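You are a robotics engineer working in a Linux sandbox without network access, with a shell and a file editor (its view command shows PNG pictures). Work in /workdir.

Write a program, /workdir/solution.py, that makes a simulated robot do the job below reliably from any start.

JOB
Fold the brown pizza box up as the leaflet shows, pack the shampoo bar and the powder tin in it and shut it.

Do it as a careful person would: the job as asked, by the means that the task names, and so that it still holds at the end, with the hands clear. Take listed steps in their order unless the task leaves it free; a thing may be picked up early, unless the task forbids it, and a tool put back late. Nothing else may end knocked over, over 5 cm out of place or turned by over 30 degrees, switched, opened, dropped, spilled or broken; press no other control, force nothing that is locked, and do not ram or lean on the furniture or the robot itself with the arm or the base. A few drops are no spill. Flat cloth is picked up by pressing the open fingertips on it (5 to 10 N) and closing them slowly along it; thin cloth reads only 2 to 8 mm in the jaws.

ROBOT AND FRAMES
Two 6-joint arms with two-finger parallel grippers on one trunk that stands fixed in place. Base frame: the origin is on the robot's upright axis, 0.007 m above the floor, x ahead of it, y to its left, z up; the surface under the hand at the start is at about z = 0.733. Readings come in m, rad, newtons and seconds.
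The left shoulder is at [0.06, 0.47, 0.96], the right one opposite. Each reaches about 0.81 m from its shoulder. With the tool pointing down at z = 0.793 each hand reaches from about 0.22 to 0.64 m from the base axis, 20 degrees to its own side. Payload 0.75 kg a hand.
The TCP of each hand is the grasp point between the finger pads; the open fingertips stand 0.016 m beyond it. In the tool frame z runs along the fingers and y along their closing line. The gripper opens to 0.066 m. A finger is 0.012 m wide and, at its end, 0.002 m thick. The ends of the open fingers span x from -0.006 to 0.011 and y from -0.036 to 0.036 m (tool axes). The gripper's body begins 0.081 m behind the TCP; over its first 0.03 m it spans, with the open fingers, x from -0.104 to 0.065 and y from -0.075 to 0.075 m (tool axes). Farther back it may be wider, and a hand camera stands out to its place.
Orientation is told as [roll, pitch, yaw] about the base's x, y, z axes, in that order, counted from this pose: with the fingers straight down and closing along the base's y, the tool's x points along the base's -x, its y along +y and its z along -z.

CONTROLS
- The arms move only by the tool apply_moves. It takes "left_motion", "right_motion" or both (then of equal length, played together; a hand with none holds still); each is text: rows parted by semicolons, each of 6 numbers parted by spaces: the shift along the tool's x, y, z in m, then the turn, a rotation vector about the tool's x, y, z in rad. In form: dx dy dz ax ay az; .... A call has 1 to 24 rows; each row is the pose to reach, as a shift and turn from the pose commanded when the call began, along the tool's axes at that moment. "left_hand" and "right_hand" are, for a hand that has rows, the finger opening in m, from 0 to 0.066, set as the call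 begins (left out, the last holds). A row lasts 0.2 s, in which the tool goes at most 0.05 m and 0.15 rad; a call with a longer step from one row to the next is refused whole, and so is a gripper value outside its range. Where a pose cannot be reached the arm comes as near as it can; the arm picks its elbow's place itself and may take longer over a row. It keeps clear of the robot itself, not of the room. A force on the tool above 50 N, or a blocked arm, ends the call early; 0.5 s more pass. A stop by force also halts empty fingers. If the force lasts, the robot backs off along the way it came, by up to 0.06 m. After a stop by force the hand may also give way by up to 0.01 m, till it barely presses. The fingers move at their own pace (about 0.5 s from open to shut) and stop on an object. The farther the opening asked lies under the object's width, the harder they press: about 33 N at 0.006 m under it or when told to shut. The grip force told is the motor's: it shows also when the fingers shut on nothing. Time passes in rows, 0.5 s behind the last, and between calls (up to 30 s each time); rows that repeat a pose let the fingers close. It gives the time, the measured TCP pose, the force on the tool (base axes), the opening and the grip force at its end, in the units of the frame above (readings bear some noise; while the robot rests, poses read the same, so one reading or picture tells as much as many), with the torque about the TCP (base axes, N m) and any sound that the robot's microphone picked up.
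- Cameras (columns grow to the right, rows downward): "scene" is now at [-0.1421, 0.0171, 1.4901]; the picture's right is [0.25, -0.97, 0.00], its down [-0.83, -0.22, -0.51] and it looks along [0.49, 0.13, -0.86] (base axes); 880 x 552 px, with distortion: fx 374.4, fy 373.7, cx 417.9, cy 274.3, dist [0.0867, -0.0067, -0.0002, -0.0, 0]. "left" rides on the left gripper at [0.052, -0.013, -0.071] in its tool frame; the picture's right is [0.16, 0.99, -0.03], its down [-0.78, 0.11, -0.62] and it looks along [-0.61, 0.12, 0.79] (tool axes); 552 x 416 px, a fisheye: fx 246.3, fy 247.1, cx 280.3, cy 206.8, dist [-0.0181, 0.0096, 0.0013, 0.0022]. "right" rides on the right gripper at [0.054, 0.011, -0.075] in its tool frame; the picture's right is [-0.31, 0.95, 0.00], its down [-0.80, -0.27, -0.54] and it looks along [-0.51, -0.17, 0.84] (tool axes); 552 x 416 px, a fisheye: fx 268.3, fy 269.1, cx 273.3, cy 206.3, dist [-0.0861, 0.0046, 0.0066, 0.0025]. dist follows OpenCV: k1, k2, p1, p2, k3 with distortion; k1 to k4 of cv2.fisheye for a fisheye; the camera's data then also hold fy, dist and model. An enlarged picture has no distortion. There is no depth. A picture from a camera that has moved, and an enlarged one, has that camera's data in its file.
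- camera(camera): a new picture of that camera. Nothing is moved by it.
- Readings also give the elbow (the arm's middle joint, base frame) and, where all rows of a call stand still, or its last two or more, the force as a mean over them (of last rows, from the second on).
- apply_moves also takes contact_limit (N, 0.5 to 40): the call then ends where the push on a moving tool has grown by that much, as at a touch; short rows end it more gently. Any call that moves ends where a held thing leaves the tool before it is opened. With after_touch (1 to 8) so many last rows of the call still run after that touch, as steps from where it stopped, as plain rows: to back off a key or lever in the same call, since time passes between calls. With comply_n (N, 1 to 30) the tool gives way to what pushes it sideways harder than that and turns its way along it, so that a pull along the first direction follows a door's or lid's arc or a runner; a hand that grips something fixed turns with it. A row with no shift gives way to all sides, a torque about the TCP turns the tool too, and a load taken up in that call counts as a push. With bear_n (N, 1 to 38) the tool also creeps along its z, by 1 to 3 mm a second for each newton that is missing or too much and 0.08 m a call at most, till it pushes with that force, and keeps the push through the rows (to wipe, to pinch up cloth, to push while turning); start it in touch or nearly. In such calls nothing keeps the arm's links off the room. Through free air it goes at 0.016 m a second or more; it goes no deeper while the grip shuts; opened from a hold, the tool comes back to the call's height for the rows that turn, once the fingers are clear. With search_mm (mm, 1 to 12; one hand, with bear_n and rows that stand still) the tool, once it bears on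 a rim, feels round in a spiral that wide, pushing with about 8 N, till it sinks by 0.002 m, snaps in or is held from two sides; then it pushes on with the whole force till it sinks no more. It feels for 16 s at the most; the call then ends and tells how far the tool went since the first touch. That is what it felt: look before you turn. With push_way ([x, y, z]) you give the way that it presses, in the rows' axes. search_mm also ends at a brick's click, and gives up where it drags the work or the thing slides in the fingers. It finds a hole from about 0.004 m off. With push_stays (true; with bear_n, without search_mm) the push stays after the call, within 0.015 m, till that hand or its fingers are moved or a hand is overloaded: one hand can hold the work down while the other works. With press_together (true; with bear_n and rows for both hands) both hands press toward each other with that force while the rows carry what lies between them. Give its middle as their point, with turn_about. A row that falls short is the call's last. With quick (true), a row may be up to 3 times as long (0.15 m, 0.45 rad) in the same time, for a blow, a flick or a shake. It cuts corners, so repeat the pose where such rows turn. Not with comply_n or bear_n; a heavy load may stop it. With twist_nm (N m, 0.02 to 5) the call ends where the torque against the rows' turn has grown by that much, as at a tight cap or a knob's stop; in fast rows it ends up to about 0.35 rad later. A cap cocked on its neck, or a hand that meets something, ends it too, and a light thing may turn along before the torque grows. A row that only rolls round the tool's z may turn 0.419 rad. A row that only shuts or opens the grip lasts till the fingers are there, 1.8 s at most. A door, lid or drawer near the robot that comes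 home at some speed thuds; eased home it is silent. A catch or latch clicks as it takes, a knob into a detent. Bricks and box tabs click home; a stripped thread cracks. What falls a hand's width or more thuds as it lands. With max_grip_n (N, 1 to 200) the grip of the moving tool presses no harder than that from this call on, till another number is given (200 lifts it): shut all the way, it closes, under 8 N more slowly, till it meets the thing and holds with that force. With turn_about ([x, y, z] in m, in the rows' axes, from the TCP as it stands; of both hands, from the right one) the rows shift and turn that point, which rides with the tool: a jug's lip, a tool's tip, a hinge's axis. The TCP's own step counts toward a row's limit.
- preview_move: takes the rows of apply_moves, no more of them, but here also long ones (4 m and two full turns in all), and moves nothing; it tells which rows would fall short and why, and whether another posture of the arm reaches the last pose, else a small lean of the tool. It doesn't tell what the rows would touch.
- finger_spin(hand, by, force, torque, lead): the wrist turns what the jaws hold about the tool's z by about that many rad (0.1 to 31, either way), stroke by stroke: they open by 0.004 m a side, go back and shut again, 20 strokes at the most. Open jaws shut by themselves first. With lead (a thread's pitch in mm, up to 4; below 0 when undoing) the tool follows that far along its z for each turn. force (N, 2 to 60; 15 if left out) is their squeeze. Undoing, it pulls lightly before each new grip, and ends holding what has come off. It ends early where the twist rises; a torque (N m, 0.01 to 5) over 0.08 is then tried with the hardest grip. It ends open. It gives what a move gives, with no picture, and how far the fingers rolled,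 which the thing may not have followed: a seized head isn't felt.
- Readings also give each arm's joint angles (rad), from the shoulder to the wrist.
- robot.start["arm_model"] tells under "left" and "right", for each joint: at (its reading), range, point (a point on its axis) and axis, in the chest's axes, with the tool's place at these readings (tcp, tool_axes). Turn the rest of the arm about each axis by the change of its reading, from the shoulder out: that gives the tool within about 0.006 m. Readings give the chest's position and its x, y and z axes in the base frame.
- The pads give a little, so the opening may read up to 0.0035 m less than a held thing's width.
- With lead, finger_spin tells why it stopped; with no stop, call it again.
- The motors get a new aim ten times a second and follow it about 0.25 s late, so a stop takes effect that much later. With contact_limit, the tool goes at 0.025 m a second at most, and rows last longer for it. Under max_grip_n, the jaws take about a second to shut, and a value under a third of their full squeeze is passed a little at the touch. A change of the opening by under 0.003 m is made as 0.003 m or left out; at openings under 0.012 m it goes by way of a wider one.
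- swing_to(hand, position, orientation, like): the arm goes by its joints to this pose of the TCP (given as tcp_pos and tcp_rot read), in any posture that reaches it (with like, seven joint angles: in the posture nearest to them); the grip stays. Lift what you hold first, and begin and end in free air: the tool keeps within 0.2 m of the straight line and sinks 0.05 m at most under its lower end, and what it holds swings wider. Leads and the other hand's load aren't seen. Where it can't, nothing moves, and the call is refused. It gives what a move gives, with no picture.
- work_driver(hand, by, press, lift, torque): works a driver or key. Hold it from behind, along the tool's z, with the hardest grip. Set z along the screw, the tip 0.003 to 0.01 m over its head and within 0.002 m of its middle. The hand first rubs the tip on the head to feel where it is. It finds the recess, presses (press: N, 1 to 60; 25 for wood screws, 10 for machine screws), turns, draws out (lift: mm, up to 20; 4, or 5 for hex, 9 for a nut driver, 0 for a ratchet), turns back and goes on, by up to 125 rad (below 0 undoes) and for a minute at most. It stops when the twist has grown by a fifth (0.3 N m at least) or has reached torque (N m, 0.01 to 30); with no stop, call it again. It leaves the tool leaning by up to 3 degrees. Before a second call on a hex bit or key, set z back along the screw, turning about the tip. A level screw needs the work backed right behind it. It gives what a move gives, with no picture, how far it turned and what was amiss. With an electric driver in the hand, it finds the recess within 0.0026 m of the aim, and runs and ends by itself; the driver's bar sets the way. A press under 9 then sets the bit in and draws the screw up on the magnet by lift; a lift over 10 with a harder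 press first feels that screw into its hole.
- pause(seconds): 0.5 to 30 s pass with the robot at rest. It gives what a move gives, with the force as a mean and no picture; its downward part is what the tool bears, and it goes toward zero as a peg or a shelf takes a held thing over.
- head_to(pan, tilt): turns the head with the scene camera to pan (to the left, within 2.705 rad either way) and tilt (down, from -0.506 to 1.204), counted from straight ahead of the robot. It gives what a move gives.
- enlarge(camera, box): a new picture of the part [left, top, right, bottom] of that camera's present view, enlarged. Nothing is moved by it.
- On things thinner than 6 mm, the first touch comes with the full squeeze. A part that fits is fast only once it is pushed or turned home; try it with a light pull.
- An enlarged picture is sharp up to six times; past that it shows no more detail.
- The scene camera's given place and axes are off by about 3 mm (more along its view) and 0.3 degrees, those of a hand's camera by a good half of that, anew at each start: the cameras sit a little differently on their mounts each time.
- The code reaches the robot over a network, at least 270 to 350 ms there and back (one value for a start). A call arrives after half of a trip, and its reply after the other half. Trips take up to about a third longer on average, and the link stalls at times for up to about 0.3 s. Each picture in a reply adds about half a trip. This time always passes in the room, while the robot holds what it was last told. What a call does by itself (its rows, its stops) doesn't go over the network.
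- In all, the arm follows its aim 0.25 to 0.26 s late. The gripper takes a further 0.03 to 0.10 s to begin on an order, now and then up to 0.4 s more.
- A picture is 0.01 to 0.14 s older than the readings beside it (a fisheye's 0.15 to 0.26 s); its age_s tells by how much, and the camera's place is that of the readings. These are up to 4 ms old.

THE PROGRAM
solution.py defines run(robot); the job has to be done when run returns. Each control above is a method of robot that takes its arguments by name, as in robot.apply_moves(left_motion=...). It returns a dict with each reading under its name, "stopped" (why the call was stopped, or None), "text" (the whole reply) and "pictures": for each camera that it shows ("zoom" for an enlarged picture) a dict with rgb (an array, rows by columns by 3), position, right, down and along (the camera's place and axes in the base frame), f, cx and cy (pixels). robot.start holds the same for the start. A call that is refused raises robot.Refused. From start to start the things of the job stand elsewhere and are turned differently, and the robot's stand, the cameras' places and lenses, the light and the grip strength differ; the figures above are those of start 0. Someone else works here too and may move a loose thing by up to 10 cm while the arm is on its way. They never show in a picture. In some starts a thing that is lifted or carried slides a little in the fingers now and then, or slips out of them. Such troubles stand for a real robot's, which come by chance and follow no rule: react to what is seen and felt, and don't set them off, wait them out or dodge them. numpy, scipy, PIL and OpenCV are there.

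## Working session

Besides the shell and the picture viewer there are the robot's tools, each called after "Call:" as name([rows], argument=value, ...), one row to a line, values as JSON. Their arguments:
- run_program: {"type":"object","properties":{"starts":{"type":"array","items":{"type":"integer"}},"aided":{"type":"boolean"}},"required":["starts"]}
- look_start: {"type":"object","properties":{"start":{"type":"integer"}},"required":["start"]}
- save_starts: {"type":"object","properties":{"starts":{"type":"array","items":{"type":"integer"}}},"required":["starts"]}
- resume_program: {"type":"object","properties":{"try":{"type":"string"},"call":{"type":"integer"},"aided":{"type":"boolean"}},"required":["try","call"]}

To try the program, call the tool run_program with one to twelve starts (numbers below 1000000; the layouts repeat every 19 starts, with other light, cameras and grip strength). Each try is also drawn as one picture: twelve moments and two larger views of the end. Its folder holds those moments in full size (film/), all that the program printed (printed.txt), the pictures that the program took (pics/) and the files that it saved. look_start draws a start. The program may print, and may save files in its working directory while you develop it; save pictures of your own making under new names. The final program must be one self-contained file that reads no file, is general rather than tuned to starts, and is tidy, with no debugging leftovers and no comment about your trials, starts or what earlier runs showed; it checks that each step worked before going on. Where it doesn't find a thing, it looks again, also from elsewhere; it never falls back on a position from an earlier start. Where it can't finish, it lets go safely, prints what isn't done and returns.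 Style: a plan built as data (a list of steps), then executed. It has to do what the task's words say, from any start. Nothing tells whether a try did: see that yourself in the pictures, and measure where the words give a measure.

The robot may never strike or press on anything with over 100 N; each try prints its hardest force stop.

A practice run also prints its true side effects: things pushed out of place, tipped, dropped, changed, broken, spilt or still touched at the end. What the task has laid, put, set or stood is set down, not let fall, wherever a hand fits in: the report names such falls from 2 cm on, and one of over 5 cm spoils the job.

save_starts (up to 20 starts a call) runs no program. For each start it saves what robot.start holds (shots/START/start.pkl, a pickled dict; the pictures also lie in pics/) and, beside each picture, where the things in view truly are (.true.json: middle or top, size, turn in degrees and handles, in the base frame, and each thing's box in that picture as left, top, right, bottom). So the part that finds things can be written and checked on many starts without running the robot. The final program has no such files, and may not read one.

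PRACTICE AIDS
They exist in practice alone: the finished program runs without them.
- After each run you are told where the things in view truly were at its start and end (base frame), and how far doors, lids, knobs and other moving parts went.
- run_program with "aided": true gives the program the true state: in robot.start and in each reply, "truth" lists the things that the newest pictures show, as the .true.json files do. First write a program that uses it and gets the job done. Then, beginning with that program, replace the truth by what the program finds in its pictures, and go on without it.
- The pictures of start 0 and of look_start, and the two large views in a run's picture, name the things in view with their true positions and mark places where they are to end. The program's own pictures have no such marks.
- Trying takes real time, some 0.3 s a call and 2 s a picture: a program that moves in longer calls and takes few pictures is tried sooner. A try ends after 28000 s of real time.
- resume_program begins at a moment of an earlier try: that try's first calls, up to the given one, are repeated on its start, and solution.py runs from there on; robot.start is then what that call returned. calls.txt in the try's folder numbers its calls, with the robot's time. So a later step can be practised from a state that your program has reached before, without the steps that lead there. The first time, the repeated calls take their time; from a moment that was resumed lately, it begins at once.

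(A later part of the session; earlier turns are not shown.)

```bash
cd /workdir && cat src/20_robot.py src/50_job.py
```

```text
# --------------------------------------------------------------------------------------- robot

SHOULDERS = {'left': np.array([60, 470, 960.]), 'right': np.array([60, -470, 960.])}
UPPER_ARM, FOREARM, ELBOW_SKEW = 305.85, 300.0, 0.196
TCP_TO_TIP = pose((3, 0, 16))
WRIST_TO_TIP = np.array([3, 0, 215.7])
JOINT_LOW = np.array([-3.05, -1.81, 0.035, -3.05, -1.83, -3.05])
JOINT_HIGH = np.array([3.05, 1.22, 3.1, 3.05, 2.19, 3.05])
JOINT_LAG = np.array([5.4, 12.5, 6.5, 2, 1.3, 6]) / 1000
JOINT_SAG = np.array([0, 9, -4, 0, 6, 0]) / 1000
JOINT_STIFFNESS = np.array([43, 265, 227, 78, 37, 10.4]) * 1000
WIDE_OPEN, FULL_SQUEEZE = 66, 200
ROWS_PER_CALL, ROW_STRIDE, ROW_SWIVEL = 24, 46, 8.2
HAND_BODY = (((-36, -78, -128), (30, 78, -97)), ((35, -26, -104), (63, 26, -76)),
             ((-107, -22, -166), (-43, 22, -121)), ((-36, -40, -216), (30, 40, -128)))
FINGER_LEVELS = (0, 5, 10, 16, 22, 29, 36, 44, 53, 97)
PLATE_CORNER = np.array([179, 700, 834.])
PLATE = (np.eye(4), np.array([[(-400, -700, 700)], [PLATE_CORNER]]))
NO_PUSH = np.zeros(3)

Stroke = namedtuple('Stroke', 'arm path push', defaults=[None])


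def hand_blocks(opening):
    """Low and high corners of blocks that fill a hand's shape, in the fingertips' axes."""
    blocks = list(HAND_BODY)
    for start, end in zip(FINGER_LEVELS, FINGER_LEVELS[1:]):
        half, thick = (np.interp(end, (0, 53, 97), sizes) for sizes in ((5.5, 24, 28), (3, 24, 27)))
        for inner in (opening / 2, -opening / 2 - thick):
            blocks.append(((-half, inner, -end), (half, inner + thick, -start)))
    return np.array(blocks, float).swapaxes(0, 1)


def plate_gap(place):
    """How far the body of a hand stays off the plate that the robot's arms stand on."""
    points = carry(place, list(itertools.product(*np.linspace(*HAND_BODY[0], 9).T)))
    return np.linalg.norm(np.maximum(points - PLATE_CORNER, 0), axis=1).min()


class Arm:
    """One arm. Its poses are those of the point between the fingertips."""

    def __init__(self, link, name):
        self.link, self.name = link, name
        self.sense = 1 if name == 'right' else -1
        self.shoulder = SHOULDERS[name]
        self.rest = pose((300, -500 * self.sense, 1020), upright(0, 0, 0))
        self.offsets, self.mount, self.drop = np.zeros(6), np.eye(4), 0
        self.lead, self.push = np.zeros(6), NO_PUSH
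        self.command = self.aim = self.first_reading = self.reading
        self.wanted = self.joints_for(self.aim)

    def told(self, key):
        return np.array(self.link.reply[f'{self.name}_{key}'], float)

    @property
    def reading(self):
        axes = Rotation.from_euler('xyz', self.told('tcp_rot')).as_matrix() @ upright(0, 0, 0)
        return pose(self.told('tcp_pos') * 1000, axes) @ TCP_TO_TIP

    @property
    def tip(self):
        """Where the fingertips truly are."""
        return shifted(self.pose_at(self.joints_for(self.reading) + self.offsets), -self.drop * Z)

    @property
    def miss(self):
        return self.tip[:3, 3] - self.aim[:3, 3]

    @property
    def opening(self):
        return float(self.told('gripper_width')) * 1000

    @property
    def parked(self):
        return np.allclose(self.aim, self.rest)

    def chain(self, joints):
        """Each joint's axis and a point on it, and the pose of the fingertips."""
        angles = np.degrees(joints + (0, ELBOW_SKEW, -ELBOW_SKEW, 0, 0, 0))
        ways = (self.sense * Z, Y, Y, self.sense * Z, Y, self.sense * Z)
        axes, point, lines = np.eye(3), self.shoulder, []
        for angle, way, length in zip(angles, ways, (0, UPPER_ARM, FOREARM, 0, 0, 0)):
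            lines.append((axes @ way, point))
            axes = axes @ turn(angle * way)
            point = point + length * axes[:, 2]
        return np.array(lines), pose(point + axes @ WRIST_TO_TIP, axes)

    def pose_at(self, joints):
        return self.chain(joints)[1]

    def screens(self):
        """Poses and corners of blocks that cover the hand and the arm's two links."""
        lines = self.chain(self.joints_for(self.tip))[0]
        links = [(pose(start, pointing(end - start, lines[1, 0])),
                  np.array([[(-half, -half, -half)], [(half, half, FOREARM + half)]]))
                 for start, end, half in zip(lines[1:3, 1], lines[2:4, 1], (62, 40))]
        return [(self.tip, hand_blocks(self.opening) + [[[-3]], [[3]]]), *links]

    def stretch(self, place):
        """How far a pose takes the wrist from the shoulder."""
        return np.linalg.norm(carry(place, -WRIST_TO_TIP) - self.shoulder)

    def drawn_in(self, place):
        """A pose, brought toward the shoulder on its own level if it lies beyond reach."""
        wrist = carry(place, -WRIST_TO_TIP) - self.shoulder
        excess = np.hypot(*wrist[:2]) - np.sqrt((UPPER_ARM + FOREARM - 4) ** 2 - wrist[2] ** 2)
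        return shifted(place, -max(excess, 0) * unit(wrist * (1, 1, 0)))

    def eased(self, place):
        """A pose, leant a little toward the shoulder if that is needed to reach it."""
        axis = unit(np.cross(self.shoulder - place[:3, 3], place[:3, 2]))
        for lean in np.arange(0, 9, 0.5):
            leant = swung(place[:3, 3], lean * axis) @ place
            if self.stretch(leant) < UPPER_ARM + FOREARM - 3:
                return leant
        raise Trouble(f'the work is out of reach of the {self.name} hand')

    def joints_for(self, place):
        wrist = carry(place, -WRIST_TO_TIP) - self.shoulder
        straightness = (wrist @ wrist - UPPER_ARM ** 2 - FOREARM ** 2) / (2 * UPPER_ARM * FOREARM)
        bend = np.arccos(np.clip(straightness, -1, 1))
        waist = np.arctan2(wrist[1], wrist[0])
        upper = (np.arctan2(np.hypot(*wrist[:2]), wrist[2])
                 - np.arctan2(FOREARM * np.sin(bend), UPPER_ARM + FOREARM * np.cos(bend)))
        hand = (turn(np.degrees(waist) * Z) @ turn(np.degrees(upper + bend) * Y)).T @ place[:3, :3]
        return np.array([self.sense * waist, upper - ELBOW_SKEW, bend + ELBOW_SKEW,
                         self.sense * np.arctan2(hand[1, 2], hand[0, 2]),
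                         np.arccos(np.clip(hand[2, 2], -1, 1)),
                         self.sense * np.arctan2(hand[2, 1], -hand[2, 0])])

    def leeway(self, place):
        """Least angle (rad) by which a pose stays off the joints' ends and a straight arm."""
        joints = self.joints_for(place)
        return min(*(joints - JOINT_LOW), *(JOINT_HIGH - joints),
                   joints[2] - ELBOW_SKEW - 0.1, joints[4] - 0.05)

    def roomiest(self, choices, points):
        """Of some axes, the first that leave the joints room at all the points, else the best."""
        return max(choices, key=lambda axes: min(0.25, *(self.leeway(pose(point, axes))
                                                         for point in points)))

    def orders_for(self, path, push):
        """What to command so that the soft joints follow a path and end pushing as asked."""
        push = self.push if push is None else np.asarray(push, float)
        orders = []
        for place, force in zip(path, np.linspace(self.push, push, len(path) + 1)[1:]):
            joints = self.joints_for(shifted(place, self.drop * Z))
            lines = self.chain(joints)[0]
            joints += np.cross(lines[:, 0], place[:3, 3] - lines[:, 1]) @ force / JOINT_STIFFNESS
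            self.lead = np.clip(self.lead + 4 * (joints - self.wanted), -JOINT_LAG, JOINT_LAG)
            self.wanted = joints
            orders.append(self.pose_at(joints - self.offsets - JOINT_SAG + self.lead))
        self.aim, self.push = path[-1], push
        return orders

    def motion_for(self, orders):
        """The argument of apply_moves that takes this arm through some commanded poses."""
        start, *ends = (place @ inverse(TCP_TO_TIP) for place in (self.command, *orders))
        rows = [difference(start, end) * np.repeat([0.001, np.radians(1)], 3) for end in ends]
        return {f'{self.name}_motion': '; '.join(' '.join(map('{:.6f}'.format, row)) for row in rows)}

    def renew_push(self):
        """Gives its last command again: a stop of either arm takes the push from both."""
        order, self.command = self.command, self.reading
        orders, = subdivided([[self.command, order]], ROW_STRIDE, ROW_SWIVEL, 2)
        self.link.call('apply_moves', **self.motion_for(orders))
        self.command = order

    def move(self, *path, push=None, grip=None, squeeze=FULL_SQUEEZE, **pace):
        """Goes through the poses in straight lines; with none it stays and works the grip."""
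        jaws = None if grip is None else {f'{self.name}_hand': min(grip, WIDE_OPEN) / 1000,
                                          'max_grip_n': squeeze}
        self.link.play(Stroke(self, path or [self.aim], push), jaws=jaws, **pace)

    def grip_card(self, *path, **manner):
        """Shuts the jaws on the faces of a panel."""
        self.move(*path, grip=0, **manner)
        if self.opening >= 16:
            self.move(rows=4)
        if not 0.6 < self.opening < 16:
            raise Trouble('the card is not between the fingers')

    def travel(self, *path, grip=None):
        """Goes through free air, rolling the hand the way round that its wrist allows."""
        route, path = [], list(map(self.drawn_in, path))
        for start, end in zip((self.aim, *path), path):
            rolls = self.joints_for(start)[5], self.joints_for(end)[5]
            tilt = unit(np.cross(start[:3, 2], end[:3, 2])) * np.degrees(
                np.arccos(np.clip(start[:3, 2] @ end[:3, 2], -1, 1)))
            way = end[:3, 3] - start[:3, 3]
            count = 1 + int(max(np.linalg.norm(way) / 35, np.linalg.norm(tilt) / 5,
                                abs(rolls[1] - rolls[0]) / 0.11))
            for share in np.arange(1, count) / count:
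                joints = self.joints_for(pose(start[:3, 3] + share * way,
                                              turn(share * tilt) @ start[:3, :3]))
                joints[5] = np.interp(share, (0, 1), rolls)
                joints[1:3] += np.array([-0.5, 1]) * max(0, 0.35 - joints[2])
                route.append(self.pose_at(joints))
            route.append(end)
        self.move(*route, push=NO_PUSH, grip=grip, stride=42, swivel=7.8)

    def settle(self):
        """Comes at the aim with every joint from a known side, to tell what is truly commanded."""
        aim = self.aim
        aside = self.pose_at(self.joints_for(aim) - 2.5 * JOINT_LAG * (1, 1, -1, 1, 1, 1))
        self.move(aside, aside, aim, aim, aim)
        self.command = self.pose_at(self.joints_for(self.reading) - JOINT_SAG + self.lead)

    def give_way(self, unloaded):
        """Takes up the pose in which a broken-off move has left the arm."""
        self.aim, self.push = self.tip, NO_PUSH
        if unloaded:
            self.command = self.reading

    def gauge(self):
        """Learns its error in height from a touch on something that lies exactly at the aim."""
        self.drop = np.clip(self.drop + self.miss[2], -4, 4)

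    def hop(self, target, level, grip=None):
        """Rises to a height, crosses over and comes down to a pose in free air."""
        above = [shifted(place, (level - place[2, 3]) * Z)
                 for place in (self.aim, target) if place[2, 3] < level - 1]
        self.travel(*above, target, grip=grip)
        self.settle()

    def park(self):
        if not self.parked:
            self.travel(self.rest)

    def unwind(self):
        """Parks the arm, by way of its joints if its wrist has come to bend the other way."""
        joints = np.delete(self.told('joint angles'), 2)
        if np.abs(joints - self.joints_for(self.reading)).max() > 1:
            self.link.call('swing_to', hand=self.name, position=(self.rest[:3, 3] / 1000).tolist(),
                           orientation=[0, 0, 0],
                           like=np.insert(self.joints_for(self.rest), 2, 0).tolist())
            self.give_way(unloaded=True)
        self.park()


class Link:
    """The robot's controls: both arms, moved alone or together, and the cameras."""

    def __init__(self, robot):
        self.robot, self.reply = robot, robot.start
        self.left, self.right = Arm(self, 'left'), Arm(self, 'right')
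        self.clicks = 0

    def call(self, control, **arguments):
        try:
            reply = getattr(self.robot, control)(**arguments)
        except self.robot.Refused as refusal:
            raise Trouble(f'{control} was refused: {refusal}') from refusal
        self.reply = {**self.reply, **reply}
        self.clicks += str(reply.get('heard')).count('click')
        return reply

    def play(self, *strokes, jaws=None, stride=30, swivel=5.7, rows=1):
        """Plays the strokes together, with at least so many rows from one pose to the next."""
        arms = [stroke.arm for stroke in strokes]
        paths = subdivided([[stroke.arm.aim, *stroke.path] for stroke in strokes],
                           stride, swivel, rows)
        paths = [list(map(arm.eased, path)) for arm, path in zip(arms, paths)]
        orders = [stroke.arm.orders_for(path, stroke.push) for stroke, path in zip(strokes, paths)]
        while orders[0]:
            orders = subdivided([[arm.command, *rest] for arm, rest in zip(arms, orders)],
                                ROW_STRIDE, ROW_SWIVEL)
            done = self.send(arms, [rest[:ROWS_PER_CALL] for rest in orders], jaws or {})
            orders, jaws = [rest[done:] for rest in orders], None
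        for arm in arms:
            if np.linalg.norm(arm.miss) > 25:
                arm.give_way(unloaded=True)
                raise Trouble(f'the {arm.name} hand did not get where it was sent')

    def send(self, arms, orders, jaws):
        """One call of apply_moves. Returns how many of its rows are done with."""
        motions = ChainMap(*(arm.motion_for(rows) for arm, rows in zip(arms, orders)))
        reply = self.call('apply_moves', **motions, **jaws)
        stop = reply['stopped'] or ''
        ending = stop or ''.join(re.findall(r'\w+ hand out of reach.*', reply['text']))
        row = re.search(r'row (\d+)', ending)
        done = int(row[1]) if row else len(orders[0])
        for arm, rows in zip(arms, orders):
            arm.command = arm.reading if stop or ending and not arm.push.any() else rows[done - 1]
        if 'left the tool' in stop:
            for arm in {self.left, self.right} - set(arms):
                arm.renew_push()
            return max(done - 1, 1)
        if not ending or re.search(r'short by 0\.00\d* m and 0\.0(?:[0-3]\d*)? rad', ending):
            return done
        for arm in (self.left, self.right) if stop else arms:
            arm.give_way(unloaded=bool(stop))
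        raise Trouble(ending)


# ---------------------------------------------------------------------- looking and calibrating

BENCH = np.array([420, -50, 742.])
HEAD_POSES = ((0, 0.95), (-0.4, 0.85), (0.4, 0.85))
GOOD_LIKENESS, FINE_LIKENESS = 0.6, 0.87
OVER_WALLS = 80
KEPT_BEND = 0.62
ARM_PLAY = np.repeat([0.5, 0.12], 3)

Sighting = namedtuple('Sighting', 'arm joints hand scale')


class Job:
    """The robot and what is known of the work."""

    def __init__(self, robot):
        self.link = Link(robot)
        self.arms = self.left, self.right = self.link.left, self.link.right
        self.head_poses = itertools.cycle(HEAD_POSES)
        self.scene_fix, self.calibrated = np.eye(4), False
        self.box = self.overview = self.stand = self.goal = None
        self.clutter, self.bends, self.goods, self.picks = np.empty((0, 3)), {}, {}, []

    def level(self, height):
        return self.box.place[2, 3] + height

    def lifted(self, place, height=OVER_WALLS):
        return shifted(place, max(0, self.level(height) - place[2, 3]) * Z)

    def expect(self, angles):
        self.box = self.box.folded(angles)

    def overbend(self, crease, usual):
        """How far to bend a crease so that it rests upright, going by how it sprang back before."""
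        if crease in self.bends and self.box.angles[crease] > 70:
            usual = self.bends[crease] + (90 - self.box.angles[crease]) / KEPT_BEND
        self.bends[crease] = min(usual, 174)
        return self.bends[crease]

    def view(self, picture, fix):
        axes = np.stack([picture[key] for key in ('right', 'down', 'along')], axis=1)
        place = pose(np.array(picture['position']) * 1000, Rotation.from_matrix(axes).as_matrix())
        screens = [PLATE, *self.left.screens(), *self.right.screens()]
        return View(picture['rgb'], fix @ place, picture, screens)

    def picture(self, camera):
        return self.link.call('camera', camera=camera)['pictures'][camera]

    def hand_view(self, arm):
        hand = shifted(arm.tip, arm.drop * Z) @ arm.mount
        return self.view(self.picture(arm.name), hand @ inverse(arm.reading))

    def survey(self):
        self.overview = self.view(self.picture('scene'), self.scene_fix)
        return self.overview

    def turn_head(self):
        pan, tilt = next(self.head_poses)
        self.link.call('head_to', pan=pan, tilt=tilt)
        self.survey()

    def close_up(self, points, margin=14):
        """An enlarged picture of the scene that takes in the given points."""
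        pixels, size = self.overview.project(points), self.overview.size
        low, high = pixels.min(axis=0) - margin, pixels.max(axis=0) + margin
        half = np.clip(max((high - low) / size), 1 / 6, 1) * size / 2
        middle = np.clip((low + high) / 2, half, size - half)
        frame = [int(edge) for edge in (*(middle - half), *(middle + half))]
        reply = self.link.call('enlarge', camera='scene', box=frame)
        return self.view(reply['pictures']['zoom'], self.scene_fix)

    def close_up_around(self, middle, reach):
        return self.close_up(middle + np.r_[reach, 0] * [(-1, -1, 0), (-1, 1, 0), (1, 0, 0)], 4)

    def box_view(self):
        return self.close_up(self.box.outline())

    def seek(self, swivel, shift):
        """Finds the box roughly, turned and shifted by up to so much from where it last was."""
        middle, grain = np.r_[BENCH[:2], self.box.place[2, 3]], 4
        box, plan = self.box, self.survey().from_above(middle, (400, 800), grain)
        for turns in (range(-swivel, swivel + 1, 4), (-2, 0, 2)):
            box = searched(box, plan, turns, reach=shift / grain)
        return fitted(box, self.overview, reaches=(5, 3, 2))

    def examine(self, guess, ranges):
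        """A guess of the box, fitted to a close view of it, and how well it then suits that."""
        view, freedoms = self.close_up(guess.outline()), SLIDING if self.calibrated else LEVEL
        box = fitted(guess, view, freedoms)
        for _ in range(2):
            box = measured(box, view, freedoms, ranges)
            if likeness(box, view) > FINE_LIKENESS:
                break
        return box, likeness(box, view)

    def look(self, ranges=None):
        """Measures where the box stands, and the given creases within their ranges of angles.

        The worse it suits the picture, the farther around it is searched for.
        """
        ranges, wall, lid = ranges or {}, self.box.angles['back wall'], self.box.angles['lid']
        if wall > 0:
            ranges = {'back wall': (wall - 20, min(wall + 15, 90)), 'lid': (lid - 4, lid + 4),
                      **ranges}
        box, score = self.examine(self.box, ranges)
        for enough, swivel, shift in ((0.82, 16, 48), (0.72, 60, 160), (GOOD_LIKENESS, 88, 800)):
            if score < enough:
                rival, rival_score = self.examine(self.seek(swivel, shift), ranges)
                if rival_score > score + 0.04:
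                    box, score = rival, rival_score
        if score < GOOD_LIKENESS:
            if all(arm.parked for arm in self.arms):
                self.turn_head()
            raise Trouble('the box is not to be made out')
        self.box = box
        return box


def find_blank(job):
    job.turn_head()
    for arm in job.arms:
        arm.settle()
        arm.park()
    job.box = Box(pose(BENCH))
    job.box = job.seek(180, 800)
    job.look()


def certainty(blank, view, hand):
    """A matrix that scales an error of the hand's pose by how surely its camera would show it."""
    edges = visible_edges(blank, view)
    points = carry(inverse(hand), blank.edge_points(edges.chosen, edges.flat))
    slopes = edges.weights * np.array([
        np.sum((view.project(carry(hand @ nudge(step), points)) - edges.pixels) * edges.normals, 1)
        for step in np.eye(6)])
    doubt = np.linalg.inv(slopes @ slopes.T + 1e-4 * np.eye(6)) + np.diag(ARM_PLAY ** 2)
    return np.linalg.cholesky(np.linalg.inv(doubt)).T


def viewpoints(job, arm, count=8):
    """Poses from which the hand's camera sees the blank well, in very different postures."""
    camera = job.view(job.link.robot.start['pictures'][arm.name], inverse(arm.first_reading))
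    choices = []
    for x, y, height, forward, outward, spin in np.random.default_rng(0).uniform(
            (320, -330, 70, -25, -5, -160), (410, 150, 190, 10, 45, 160), (1000, 6)):
        place = pose((x, y, job.box.place[2, 3] + height),
                     upright(forward, -arm.sense * outward, spin))
        joints = arm.joints_for(place)
        if arm.leeway(place) > 0.25 and joints[4] * np.cos(joints[3]) > 0.3 and len(choices) < 300:
            view = camera.moved(place @ camera.place, [PLATE, (place, hand_blocks(WIDE_OPEN))])
            choices.append((np.linalg.det(certainty(job.box, view, place)), joints))
    if len(choices) < 4 * count:
        raise Trouble(f'the {arm.name} hand has no good view of the blank')
    choices.sort(key=lambda choice: -choice[0])
    postures = np.array([joints for _, joints in choices[:len(choices) // 4]])
    chosen = [postures[0]]
    while len(chosen) < count:
        apart = np.linalg.norm((postures[:, None] - chosen) * (2, 2, 2, 2, 2, 1), axis=2)
        chosen.append(postures[apart.min(axis=1).argmax()])
    return [arm.pose_at(joints) for joints in sorted(chosen, key=lambda joints: joints[5])]


def solve_offsets(job, sightings, blank):
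    """Fits the arms' joint offsets, their cameras' mounts and the blank's pose to the sightings.

    Returns the blank's pose and by how many standard errors each sighting disagrees.
    """
    spread = np.r_[np.tile(np.repeat([0.02, 0.05, 1.5, 0.2], 3), 2), 15, 15, 10, 1]

    def adopt(numbers):
        numbers = numbers * spread
        for arm, own in zip(job.arms, numbers[:24].reshape(2, 12)):
            arm.offsets, arm.mount = own[:6], nudge(own[6:])
        return blank @ pose(numbers[24:27], turn(numbers[27] * Z))

    def misses(numbers):
        place = adopt(numbers)
        return np.concatenate([
            scale @ difference(place @ hand, arm.pose_at(joints + arm.offsets) @ arm.mount)
            for arm, joints, hand, scale in sightings] + [numbers])

    result = least_squares(misses, np.zeros(28), loss='soft_l1', f_scale=2, max_nfev=20)
    return adopt(result.x), np.sqrt(np.mean(result.fun[:-28].reshape(-1, 6) ** 2, axis=1))


def calibrate(job):
    """Uses the flat blank as a target to bring both arms and the scene camera into agreement."""
    before = blank = job.look()
    sightings, misses = [], [np.inf]
    for arm in (job.right, job.left):
        for place in viewpoints(job, arm):
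            arm.travel(place, grip=WIDE_OPEN)
            arm.settle()
            view, hand = job.hand_view(arm), arm.tip @ arm.mount
            guesses = blank, searched(blank, view, (-4, 0, 4), FLOATING)
            seen = max((fitted(guess, view, FLOATING, (), (24, 16, 10, 6, 3, 2))
                        for guess in guesses), key=lambda box: support(box, view))
            if support(seen, view) > 20 and likeness(seen, view) > GOOD_LIKENESS:
                sightings.append(Sighting(arm, arm.joints_for(arm.reading),
                                          inverse(seen.place) @ hand, certainty(seen, view, hand)))
                found, misses = solve_offsets(job, sightings, before.place)
                blank = blank.moved(found)
        arm.park()
    view = job.box_view()
    drift = np.abs(difference(before.place, fitted(before, view).place)).max()
    fewest = min(sum(sighting.arm is arm for sighting in sightings) for arm in job.arms)
    job.calibrated = drift < 1 and fewest >= 5 and np.median(misses) < 3
    if job.calibrated:
        apparent = fitted(before, view, FLOATING, (), (8, 4, 3, 2))
        job.scene_fix = blank.place @ inverse(apparent.place) @ job.scene_fix
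        job.box = blank
        job.survey()
```

```bash
cd /workdir && cat src/10_geometry.py src/30_box.py src/70_pack.py; cat lg.sh; cat dev/tail.py
```

```text
"""Folds the pizza box, packs the shampoo bar and the powder tin in it and shuts it.

Lengths are in mm, forces in N and angles in degrees; only the arms' joint angles are in rad.
A pose is a 4 x 4 matrix. The job is the list PLAN at the end, which run() works through.
"""
import contextlib
import copy
import itertools
import re
from collections import ChainMap, namedtuple

import cv2
import numpy as np
from scipy.ndimage import map_coordinates
from scipy.optimize import least_squares
from scipy.signal import fftconvolve
from scipy.spatial import cKDTree
from scipy.spatial.transform import Rotation


class Trouble(Exception):
    """The step in hand cannot go on as planned."""


# ------------------------------------------------------------------------------------ geometry

X, Y, Z = np.eye(3)


def sin(angle):
    return np.sin(np.radians(angle))


def cos(angle):
    return np.cos(np.radians(angle))


def unit(vector):
    return vector / np.maximum(np.linalg.norm(vector, axis=-1, keepdims=True), 1e-9)


def heading(vector):
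    return np.degrees(np.arctan2(vector[1], vector[0]))


def turn(vector):
    """The rotation matrix of a rotation vector."""
    return cv2.Rodrigues(np.radians(np.asarray(vector, float)))[0]


def turn_of(axes):
    """The rotation vector of a rotation matrix or a pose."""
    return Rotation.from_matrix(axes[:3, :3]).as_rotvec(degrees=True)


def pose(point=(0, 0, 0), axes=np.eye(3)):
    result = np.eye(4)
    result[:3, :3], result[:3, 3] = axes, point
    return result


def inverse(place):
    return pose(-place[:3, :3].T @ place[:3, 3], place[:3, :3].T)


def carry(place, points):
    """Points given in a pose's own axes, in the axes that the pose is given in."""
    return np.asarray(points, float) @ place[:3, :3].T + place[:3, 3]


def swung(point, vector):
    """The motion that turns things about a point."""
    return pose(point, turn(vector)) @ pose(-np.asarray(point, float))


def shifted(place, by):
    return pose(by) @ place


def with_axes(place, other):
    return pose(place[:3, 3], other[:3, :3])


def nudge(numbers):
    """The pose of three shifts and a rotation vector."""
    return pose(numbers[:3], turn(numbers[3:6]))


def difference(start, end):
    """The shift and rotation vector from one pose to another, in the axes of the first."""
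    change = inverse(start) @ end
    return np.r_[change[:3, 3], turn_of(change)]


def subdivided(paths, stride, swivel, least=1):
    """Paths of equal length, cut into steps that are short enough in all of them."""
    result = [[] for _ in paths]
    for index in range(len(paths[0]) - 1):
        changes = np.array([difference(path[index], path[index + 1]) for path in paths])
        sizes = np.linalg.norm(changes.reshape(-1, 2, 3), axis=2) / (stride, swivel)
        count = max(least, int(np.ceil(sizes.max())))
        for rows, path, change in zip(result, paths, changes):
            rows += [path[index] @ nudge(change * k / count) for k in range(1, count + 1)]
    return result


def upright(toward_x, toward_y, spin):
    """Axes of a hand whose body leans toward +x and +y; at spin 0 it closes along y."""
    return turn(-toward_y * X) @ turn(toward_x * Y) @ turn(spin * Z) @ np.diag([-1., 1, -1])


def leaning(azimuth, lean, spin=0):
    """Axes of a hand whose body leans toward an azimuth; at spin 0 its camera is underneath."""
    return turn(azimuth * Z) @ upright(lean, 0, spin + 180)


def pointing(along, closing):
    """Axes of a hand from the way of its fingers and their closing line."""
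    along = unit(np.asarray(along, float))
    closing = unit(closing - along * np.dot(closing, along))
    return np.stack([np.cross(closing, along), closing, along], axis=1)


# ------------------------------------------------------------------------------------- the box
# The box's own axes start on the table under the middle of its base: x goes to the far side and
# y to the front wall. Outlines are those of the flat blank and begin with the panel's crease.

Panel = namedtuple('Panel', 'parent crease outline')
CARD = 3.0
HALF_WIDTH, HALF_LENGTH, WALL = 81.5, 76.6, 48.0
EAR_CREASE, ROLL_CREASE, FRONT_EDGE, LID_CREASE, FLAP_CREASE = 73.3, 131.4, 177.5, -124.6, -267.7
SIDES, ENDS = {'far': 1, 'near': -1}, {'front': 1, 'back': -1}


def blank_panels():
    def strip(parent, crease, start, end, half, end_half):
        return Panel(parent, crease,
                     np.array([(-half, start), (half, start), (end_half, end), (-end_half, end)]))

    panels = {
        'base': strip(None, None, -HALF_LENGTH, HALF_LENGTH, HALF_WIDTH, HALF_WIDTH),
        'front wall': strip('base', 'front wall', HALF_LENGTH, HALF_LENGTH + WALL, 82.3, 82.3),
        'wall top': strip('front wall', 'roll', HALF_LENGTH + WALL, ROLL_CREASE, 78.5, 78.5),
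        'inner wall': strip('wall top', 'roll', ROLL_CREASE, FRONT_EDGE, 78.5, 76),
        'back wall': strip('base', 'back wall', -HALF_LENGTH, LID_CREASE, HALF_WIDTH, HALF_WIDTH),
        'lid': strip('back wall', 'lid', LID_CREASE, FLAP_CREASE, 77, 77),
        'flap': strip('lid', 'flap', FLAP_CREASE, -306.8, 72.5, 61)}
    for side, sign in SIDES.items():
        for name, parent, outline in (
                ('side', 'base', [(81.5, -73.3), (81.5, 73.3), (129.6, 73.3), (129.6, -73.3)]),
                ('front ear', f'{side} side',
                 [(84.4, 73.3), (127.7, 73.3), (127.7, 112.5), (117.8, 132.9), (84.4, 132.9)]),
                ('back ear', f'{side} side',
                 [(84.4, -73.3), (127.7, -73.3), (127.7, -108), (118, -128.7), (84.4, -128.7)]),
                ('wing', 'lid', [(77, -260.5), (77, -130.5), (88, -133), (97, -140), (105.5, -151),
                                 (117.3, -174), (117.3, -245)])):
            name = f'{side} {name}'
            panels[name] = Panel(parent, name, np.array(outline) * (sign, 1))
    return panels


def outward_normals(outline):
    normals = unit(np.roll(outline, -1, axis=0) - outline) @ [[0, -1], [1, 0]]
    return normals * np.sign(normals[0] @ (outline[0] - outline.mean(axis=0)))


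def half_planes(outline):
    normals = outward_normals(outline)
    return np.resize(np.c_[normals, np.sum(normals * outline, axis=1)], (7, 3)).T


def within_panels(flat):
    """For each panel, which of its row of points (x, y of the flat blank) lie on it."""
    return (flat @ BOUNDS[:, :2] < BOUNDS[:, 2:]).all(axis=2)


def edge_samples(spacing=7):
    """Points along all outlines: each one's panel, place and outward normal."""
    rows = []
    for index, (_, _, outline) in enumerate(PANELS.values()):
        for start, end, normal in zip(outline, np.roll(outline, -1, 0), outward_normals(outline)):
            count = max(1, int(np.linalg.norm(end - start) / spacing))
            rows += [(index, *(start + (end - start) * (k + 0.5) / count), 0, *normal, 0)
                     for k in range(count)]
    rows = np.array(rows)
    return rows[:, 0].astype(int), rows[:, 1:4], rows[:, 4:]


PANELS = blank_panels()
CREASES = {name: (np.r_[outline[0], 0], np.cross(Z, np.r_[outward_normals(outline)[0], 0]))
           for name, (_, _, outline) in PANELS.items()}
BOUNDS = np.array([half_planes(panel.outline) for panel in PANELS.values()])
EDGE_PANEL, EDGE_POINT, EDGE_NORMAL = edge_samples()
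EDGE_IS_CUT = ~within_panels((EDGE_POINT + EDGE_NORMAL)[None, :, :2]).any(axis=0)


class Box:
    """Where the box stands and how far each of its creases is folded."""

    def __init__(self, place, angles=None):
        self.place = place
        self.angles = angles or {panel.crease: 0.0 for panel in PANELS.values()}

    def at(self, point, axes=np.eye(3)):
        return self.place @ pose(point, axes)

    def way(self, vector):
        return self.place[:3, :3] @ vector

    def folded(self, angles):
        return Box(self.place, {**self.angles, **angles})

    def moved(self, place):
        return Box(place, self.angles)

    def frames(self):
        """For each panel, the pose that takes its flat outline to the middle of its card."""
        frames = {}
        for name, panel in PANELS.items():
            point, axis = CREASES[name]
            parent = frames[panel.parent] if panel.parent else self.at(CARD / 2 * Z)
            frames[name] = parent @ swung(point, axis * self.angles[panel.crease])
        return frames

    def stack(self):
        return np.array(list(self.frames().values()))

    def edge_points(self, chosen, flat):
        frames = self.stack()[EDGE_PANEL[chosen]]
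        return np.einsum('nij,...nj->...ni', frames[:, :3, :3], flat) + frames[:, :3, 3]

    def outline(self):
        return self.edge_points(slice(None), EDGE_POINT)

    def first_hit(self, eye, points):
        """What share of the way to each point the line of sight goes before it meets card."""
        frames = self.stack()
        local = (np.r_[[eye], points] - frames[:, None, :3, 3]) @ frames[:, :3, :3]
        start, way = local[:, :1], local[:, 1:] - local[:, :1]
        share = (np.sign(start[..., 2]) * CARD / 2 - start[..., 2]) / (way[..., 2] + 1e-9)
        met = within_panels((start + share[..., None] * way)[..., :2]) & (share > 0)
        return np.where(met, share, np.inf).min(axis=0)


# -------------------------------------------------------------------------------------- packing
# A grasp is the hand's pose in a good's axes; a slot is a good's x and y in the box's axes.

Kind = namedtuple('Kind', 'finder turns slots')
GOODS = {
    'bar': Kind(find_bar, (0, 180), list(itertools.product((-25, 25), (12, -6, -24)))),
    'tin': Kind(find_tin, range(0, 360, 15), list(itertools.product((-33, 33), (22, 5, -15, -34))))}
ROOM_INSIDE = ((-72, -73), (72, 62))
CARRYING = 70


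def rim(thing, height):
    """Points round a thing at some height; one as wide as it is long is round."""
    ring = np.stack([cos(np.arange(0, 360, 3)), sin(np.arange(0, 360, 3))], axis=1)
    if thing.size[0] > thing.size[1]:
        ring /= np.abs(ring).max(axis=1, keepdims=True)
    return carry(thing.place, np.insert(ring * thing.size / 2, 2, height, axis=1))


def find_goods(job):
    """Looks for both goods all over the bench, then closely where each seems to be."""
    job.goods = {}
    for y in (150, -150):
        middle, reach = np.array([440, y, job.level(0)]), np.array([250, 330])
        view = job.close_up_around(middle, reach)
        for name, kind in GOODS.items():
            rough = None if name in job.goods else kind.finder(view, middle, reach)
            if rough is not None:
                close = kind.finder(job.close_up(rim(rough, 0)), rough.place[:3, 3], (70, 70))
                job.goods.update({} if close is None else {name: close})
        if len(job.goods) == len(GOODS):
            return


def obstacles(job, name):
    """Points on top of what may be in the hand's way: box, tray, goods, clutter and robot."""
    middle, reach = job.goods[name].place[:3, 3], np.array([195, 195])
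    view = job.close_up_around(middle, reach)
    points = outlines(job.box, view, middle, reach, TRAY_RIM, 1.5)
    tray = find_tray(points, middle)
    beyond = (np.abs(carry(inverse(tray.place), points)[:, :2]) > tray.size / 2 + 20).any(axis=1)
    plate = PLATE_CORNER * (1, 0, 1) + np.mgrid[-75:16:30, -200:201:20, 15:16].reshape(3, -1).T
    return np.vstack([job.box.outline(), rim(tray, TRAY_RIM), plate + middle * Y,
                      *(points[beyond][::12] + height * Z for height in (35, 70)),
                      *(rim(good, GOODS_TOP) for other, good in job.goods.items() if other != name)])


def free_slots(job, name):
    others = [rim(good, 0) for other, good in job.goods.items() if other != name]
    return [slot for slot in GOODS[name].slots if all(
        np.linalg.norm(points - carry(job.box.place, (*slot, 0)), axis=1).min() > 28
        for points in others)]


def plan_carry(job, name):
    """The hand, and its poses at the good and in the box, that leave most room all the way."""
    good, turns, points = job.goods[name], GOODS[name].turns, obstacles(job, name)
    slots = [job.box.at((*slot, 0), turn(90 * Z)) for slot in free_slots(job, name)]
    tilts = [swung((0, 2.8 * angle, 0), angle * X) for angle in (-11, 11)]
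    low, high = hand_blocks(min(good.size[1] + 10, WIDE_OPEN))

    def ease(arm, place):
        """1 where joints and hand have all the room they need, 0 where either has none."""
        room = min(1, arm.leeway(place) / 0.2)
        if room < 0:
            return -np.inf
        local = carry(inverse(place), points)[:, None]
        return min(room, np.maximum(low - local, local - high).max(axis=2).min() / 5)

    def failures(place):
        return sum(np.abs(difference(place, tried)).max() < 8 for tried in job.picks)

    def best(arm, places):
        rated = [(ease(arm, place) - 3 * abs(place[2, 1]) - failures(place) / 2, place)
                 for place in places]
        return sorted(rated, key=lambda entry: -entry[0])[:12]

    plans = []
    for arm, lean, height in itertools.product(job.arms, (0, 14, -14, 25, -25, 35, -35), (9, 16)):
        grasps = [pose(height * Z, leaning(angle, lean)) for angle in turns]
        picks = best(arm, [good.place @ grasp @ tilt
                           for grasp in grasps for tilt in (np.eye(4), *tilts)])
        puts = best(arm, [slot @ grasp for grasp in grasps for slot in slots if picks[0][0] > -5])
        for (at_pick, pick), (at_put, put) in itertools.product(picks, puts):
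            effort = (abs(turn_of(put @ inverse(pick))[2]) + 3 * abs(lean)) / 900 + height / 12
            plans.append((min(at_pick, at_put) - effort, arm, pick, put))
    for rating, arm, pick, put in sorted(plans, key=lambda plan: -plan[0]):
        ends = [job.lifted(place, CARRYING) for place in (pick, put)]
        if rating > -5 and min(map(arm.leeway, subdivided([ends], 30, 5)[0])) > 0.03:
            job.picks.append(pick)
            return arm, inverse(good.place) @ pick, inverse(job.box.place) @ put
    raise Trouble(f'neither hand can carry the {name} to the box')


def set_down(job, arm, place):
    arm.move(job.lifted(place, CARRYING), stride=15)
    arm.move(shifted(place, 8 * Z), place, stride=12, rows=3)
    arm.move(push=-2 * Z, rows=2)
    arm.move(grip=arm.opening + 9, push=NO_PUSH, rows=3)
    arm.move(job.lifted(arm.aim), stride=15)


def pack(job, name):
    """Takes a good from wherever it lies and sets it down in the box."""
    clear_view(job)
    job.look()
    find_goods(job)
    if name not in job.goods:
        job.turn_head()
        raise Trouble(f'the {name} is not in sight')
    arm, grasp, put = plan_carry(job, name)
    good = job.goods[name]
    arm.hop(job.lifted(good.place @ grasp, CARRYING), job.level(230), good.size[1] + 14)
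    seen = GOODS[name].finder(job.hand_view(arm), good.place[:3, 3], (70, 70))
    if seen is None or np.linalg.norm(seen.place[:3, 3] - good.place[:3, 3]) > 15:
        raise Trouble(f'the {name} is no longer where it was')
    pick = min((seen.place @ swung((0, 0, 0), angle * Z) @ grasp for angle in (0, 180)),
               key=lambda place: np.linalg.norm(difference(arm.aim, place)[3:]))
    arm.move(job.lifted(pick, CARRYING), shifted(pick, 20 * Z), pick, stride=12)
    arm.move(grip=0, squeeze=15, rows=6)
    if abs(arm.opening - seen.size[1]) > 14:
        raise Trouble(f'the {name} is not between the fingers')
    width, home = arm.opening, pick
    try:
        arm.move(job.lifted(pick, CARRYING), job.lifted(job.box.place @ put, CARRYING), stride=20)
        if arm.opening < width - 12:
            raise Trouble(f'the {name} has slipped out of the fingers')
        put = job.look().place @ put
        home = put if arm.leeway(put) > 0 else pick
    finally:
        if arm.opening > width - 12:
            set_down(job, arm, home)


def packed(name):
    """A check that a good lies in the box, clear of the lid's way and leaving room for the next."""
    def check(job):
        clear_view(job)
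        job.look()
        find_goods(job)
        if name not in job.goods:
            return False
        outline = carry(inverse(job.box.place), rim(job.goods[name], 0))[:, :2]
        return (np.clip(outline, *ROOM_INSIDE) == outline).all() and bool(free_slots(job, 'tin'))
    return check


# lg.sh run from-pattern [n] : log lines without free-air moves
sed -n "/^S.*$2/,\$p" runs/$1/log.txt | grep -v "/hop:4\|/park:\|/travel:" | head -${3:-40} | sed 's/ like /~/; s/ cpu[0-9.]*$//; s/^\(m[0-9]*\) [a-z_]*:/\1 :/' | sed "s, r\[[^]]*\],,g" | cut -c1-${4:-135}


# ---- development tail
import pickle,time,sys,traceback
np.set_printoptions(precision=1,suppress=True,linewidth=200)
_f=open('log.txt','w')
def log(*a): print(*a,file=_f,flush=True)
TR={}; VIEWS={}; NP=[0]; NC=[0]; STATES={}; JOB=[None]; FRESH=set()
NAMES={'far side':'left side','near side':'right side','far front ear':'left front ear','near front ear':'right front ear','far back ear':'left back ear','near back ear':'right back ear','front wall':'front wall','roll':'inner wall','back wall':'back wall','lid':'lid','far wing':'left lid wing','near wing':'right lid wing','flap':'lid flap'}
SHORT=dict(zip(NAMES,'fs ns ffe nfe fbe nbe fw roll bw lid fwi nwi flap'.split()))
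def note(r):
    if r.get('truth'): FRESH.clear()
    for t in r.get('truth') or []:
        n=t['name'].replace('brown pizza ','').replace('box ',''); TR[n]=t; FRESH.add(n)
def tang(k):
    g=lambda n:TR.get(n,{}).get('now',0) or 0
    return (g('wall top')+g('inner wall'))/2 if k=='roll' else g(NAMES[k])
def tbox():
    if 'box' not in TR: return ''
    return f"{np.array(TR['box']['centre'])*1000} {TR['box'].get('yaw')}"
def angs(): return f"top={TR.get('wall top',{}).get('now',0):.0f} "+' '.join(f"{SHORT[k]}={tang(k):.0f}" for k in NAMES if abs(tang(k))>=1)
LAST={}
_call=Link.call
def call(s,c,**k):
    r=_call(s,c,**k); NP[0]+=len(r.get('pictures') or {}); NC[0]+=1; note(r)
    if c=='apply_moves' and JOB[0] and JOB[0].box is not None:
        job=JOB[0]; f=sys._getframe(1); st=[]
        while f and f.f_code.co_name!='perform':
            if f.f_code.co_name not in('send','play','move'): st.append(f'{f.f_code.co_name}:{f.f_lineno-f.f_code.co_firstlineno}')
            f=f.f_back
        out=f" m{NC[0]} {'/'.join(st[::-1][:2])}"
        for a in job.arms:
            if a.name+'_motion' in k:
                out+=f" {a.name[0]} {carry(inverse(job.box.place),a.tip[:3,3])} e{job.box.place[:3,:3].T@(a.tip[:3,3]-a.aim[:3,3])} r{job.box.place[:3,:3].T@turn_of(a.tip[:3,:3]@a.aim[:3,:3].T)} w{a.opening:.1f} F{np.round(a.told('contact_force')).astype(int)}"
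        ch={n:tang(n) for n in NAMES if abs(tang(n)-LAST.get(n,0))>1.5}; LAST.update(ch)
        out+=' '+' '.join(f'{SHORT[n]}={v:.0f}' for n,v in ch.items())
        if 'roll' in ch or 'lock_front' in out: out+=f" top={TR.get('wall top',{}).get('now',0):.0f}"+''.join('*'+SHORT[n] for n in list(NAMES)[:4]+['front wall','roll'] if NAMES[n] not in FRESH)
        if 'box' in TR:
            c=np.r_[np.array(TR['box']['centre'])*1000,TR['box'].get('yaw') or 0]
            if abs(c-LAST.get('box',0)).max()>1.5: LAST['box']=c; out+=f' box{c}'
        if r.get('heard'): out+=f" HEARD {r['heard']}"
        if r.get('stopped'): out+=' STOP '+r['stopped'][:90]
        for x in re.findall(r'hand out of reach.*?: (.*)',r['text']): out+=' SHORT '+x
        log(' '.join(out.split()).replace('[ ','[').replace('. ',' ').replace('.]',']'))
    return r
Link.call=call
_view=Job.view
def view(s,p,fix):
    v=_view(s,p,fix); VIEWS[NP[0]]=(fix,v.screens,s.box and (s.box.place,s.box.angles)); return v
Job.view=view
_look=Job.look
def look(s,ranges=None,*a,**k):
    t=time.process_time(); b=_look(s,ranges,*a,**k); VIEWS[NP[0]]+=((b.place,b.angles),ranges,{n:tang(n) for n in NAMES},dict(TR.get('box',{})))
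    e=np.r_[carry(b.place,(0,2,0))[:2]-np.array(TR['box']['centre'][:2])*1000,(heading(b.place[:,0])-(TR['box'].get('yaw') or 0))%360-180] if 'box' in TR else b.place[:3,3]
    log(f'L{NC[0]} pic{NP[0]} err{e}',' '.join(f'{SHORT[n]} {b.angles[n]:.0f}/{tang(n):.0f}' for n in ranges or {}),f'like {LIKE[0]:.2f} cpu{time.process_time()-t:.1f}'); return b
Job.look=look
LIKE=[0]; _like=likeness
def likeness(b,v): LIKE[0]=_like(b,v); return LIKE[0]
def freeze(job):
    d={k:v for k,v in job.__dict__.items() if k not in('link','arms','left','right','head_poses','overview','box')}
    d['stand']=d['stand'] and tuple(d['stand'])
    d=pickle.dumps(({k:({n:tuple(g) for n,g in v.items()} if k in('goods','packed') else v) for k,v in d.items()},job.box and (job.box.place,job.box.angles),[{k:v for k,v in a.__dict__.items() if k!='link'} for a in job.arms],
       {k:v for k,v in job.link.reply.items() if k not in('pictures','truth','text')},job.link.clicks,NC[0],TR)); return d
def thaw(robot,blob):
    d,box,arms,reply,clicks,NC[0],tr=pickle.loads(blob); TR.update(tr)
    for k,v in reply.items(): robot.start.setdefault(k,v)
    job=Job(robot); job.__dict__.update({k:({n:Thing(*g) for n,g in v.items()} if k in('goods','packed') else v) for k,v in d.items()}); job.box=Box(*box); job.link.clicks=clicks
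    for a,s in zip(job.arms,arms): a.__dict__.update(s)
    job.survey()
    if job.clutter is None or job.clutter.shape[1]==2: job.clutter=np.empty((0,3)) if job.clutter is None else np.insert(job.clutter,2,job.level(0),axis=1)
    return job
_perform,_run,_Job=perform,run,Job
class Halt(Exception): pass
SKIP=[None]
def perform(job,step,begun):
    if SKIP[0] and step.name!=SKIP[0]: return True
    SKIP[0]=None
    STATES.setdefault(step.name,freeze(job)); pickle.dump(STATES,open('state.pkl','wb'))
    log(f"S{NC[0]} t{job.link.reply['time_s']:.0f} {step.name} | {tbox()} {angs()}")
    if UNTIL and step.name.startswith(UNTIL): raise Halt
    if 'before' in globals(): before(job,step)
    return _perform(job,step,begun)
def run(robot):
    t=robot.start['time_s']; SKIP[0],STATE=SAVED[min(SAVED,key=lambda k:abs(k-t))] if t>1 else (None,None)
    note(robot.start); job=JOB[0]=thaw(robot,STATE) if STATE else _Job(robot)
    globals()['Job']=lambda robot:job
    try:
        with contextlib.suppress(Halt): _run(robot)
        if 'extra' in globals(): extra(job)
    except Exception: print(traceback.format_exc()[-900:])
    log(f"S{NC[0]} t{job.link.reply['time_s']:.0f} end | {tbox()} {angs()} cpu {time.process_time():.0f}")
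    pickle.dump(VIEWS,open('views.pkl','wb'))
```

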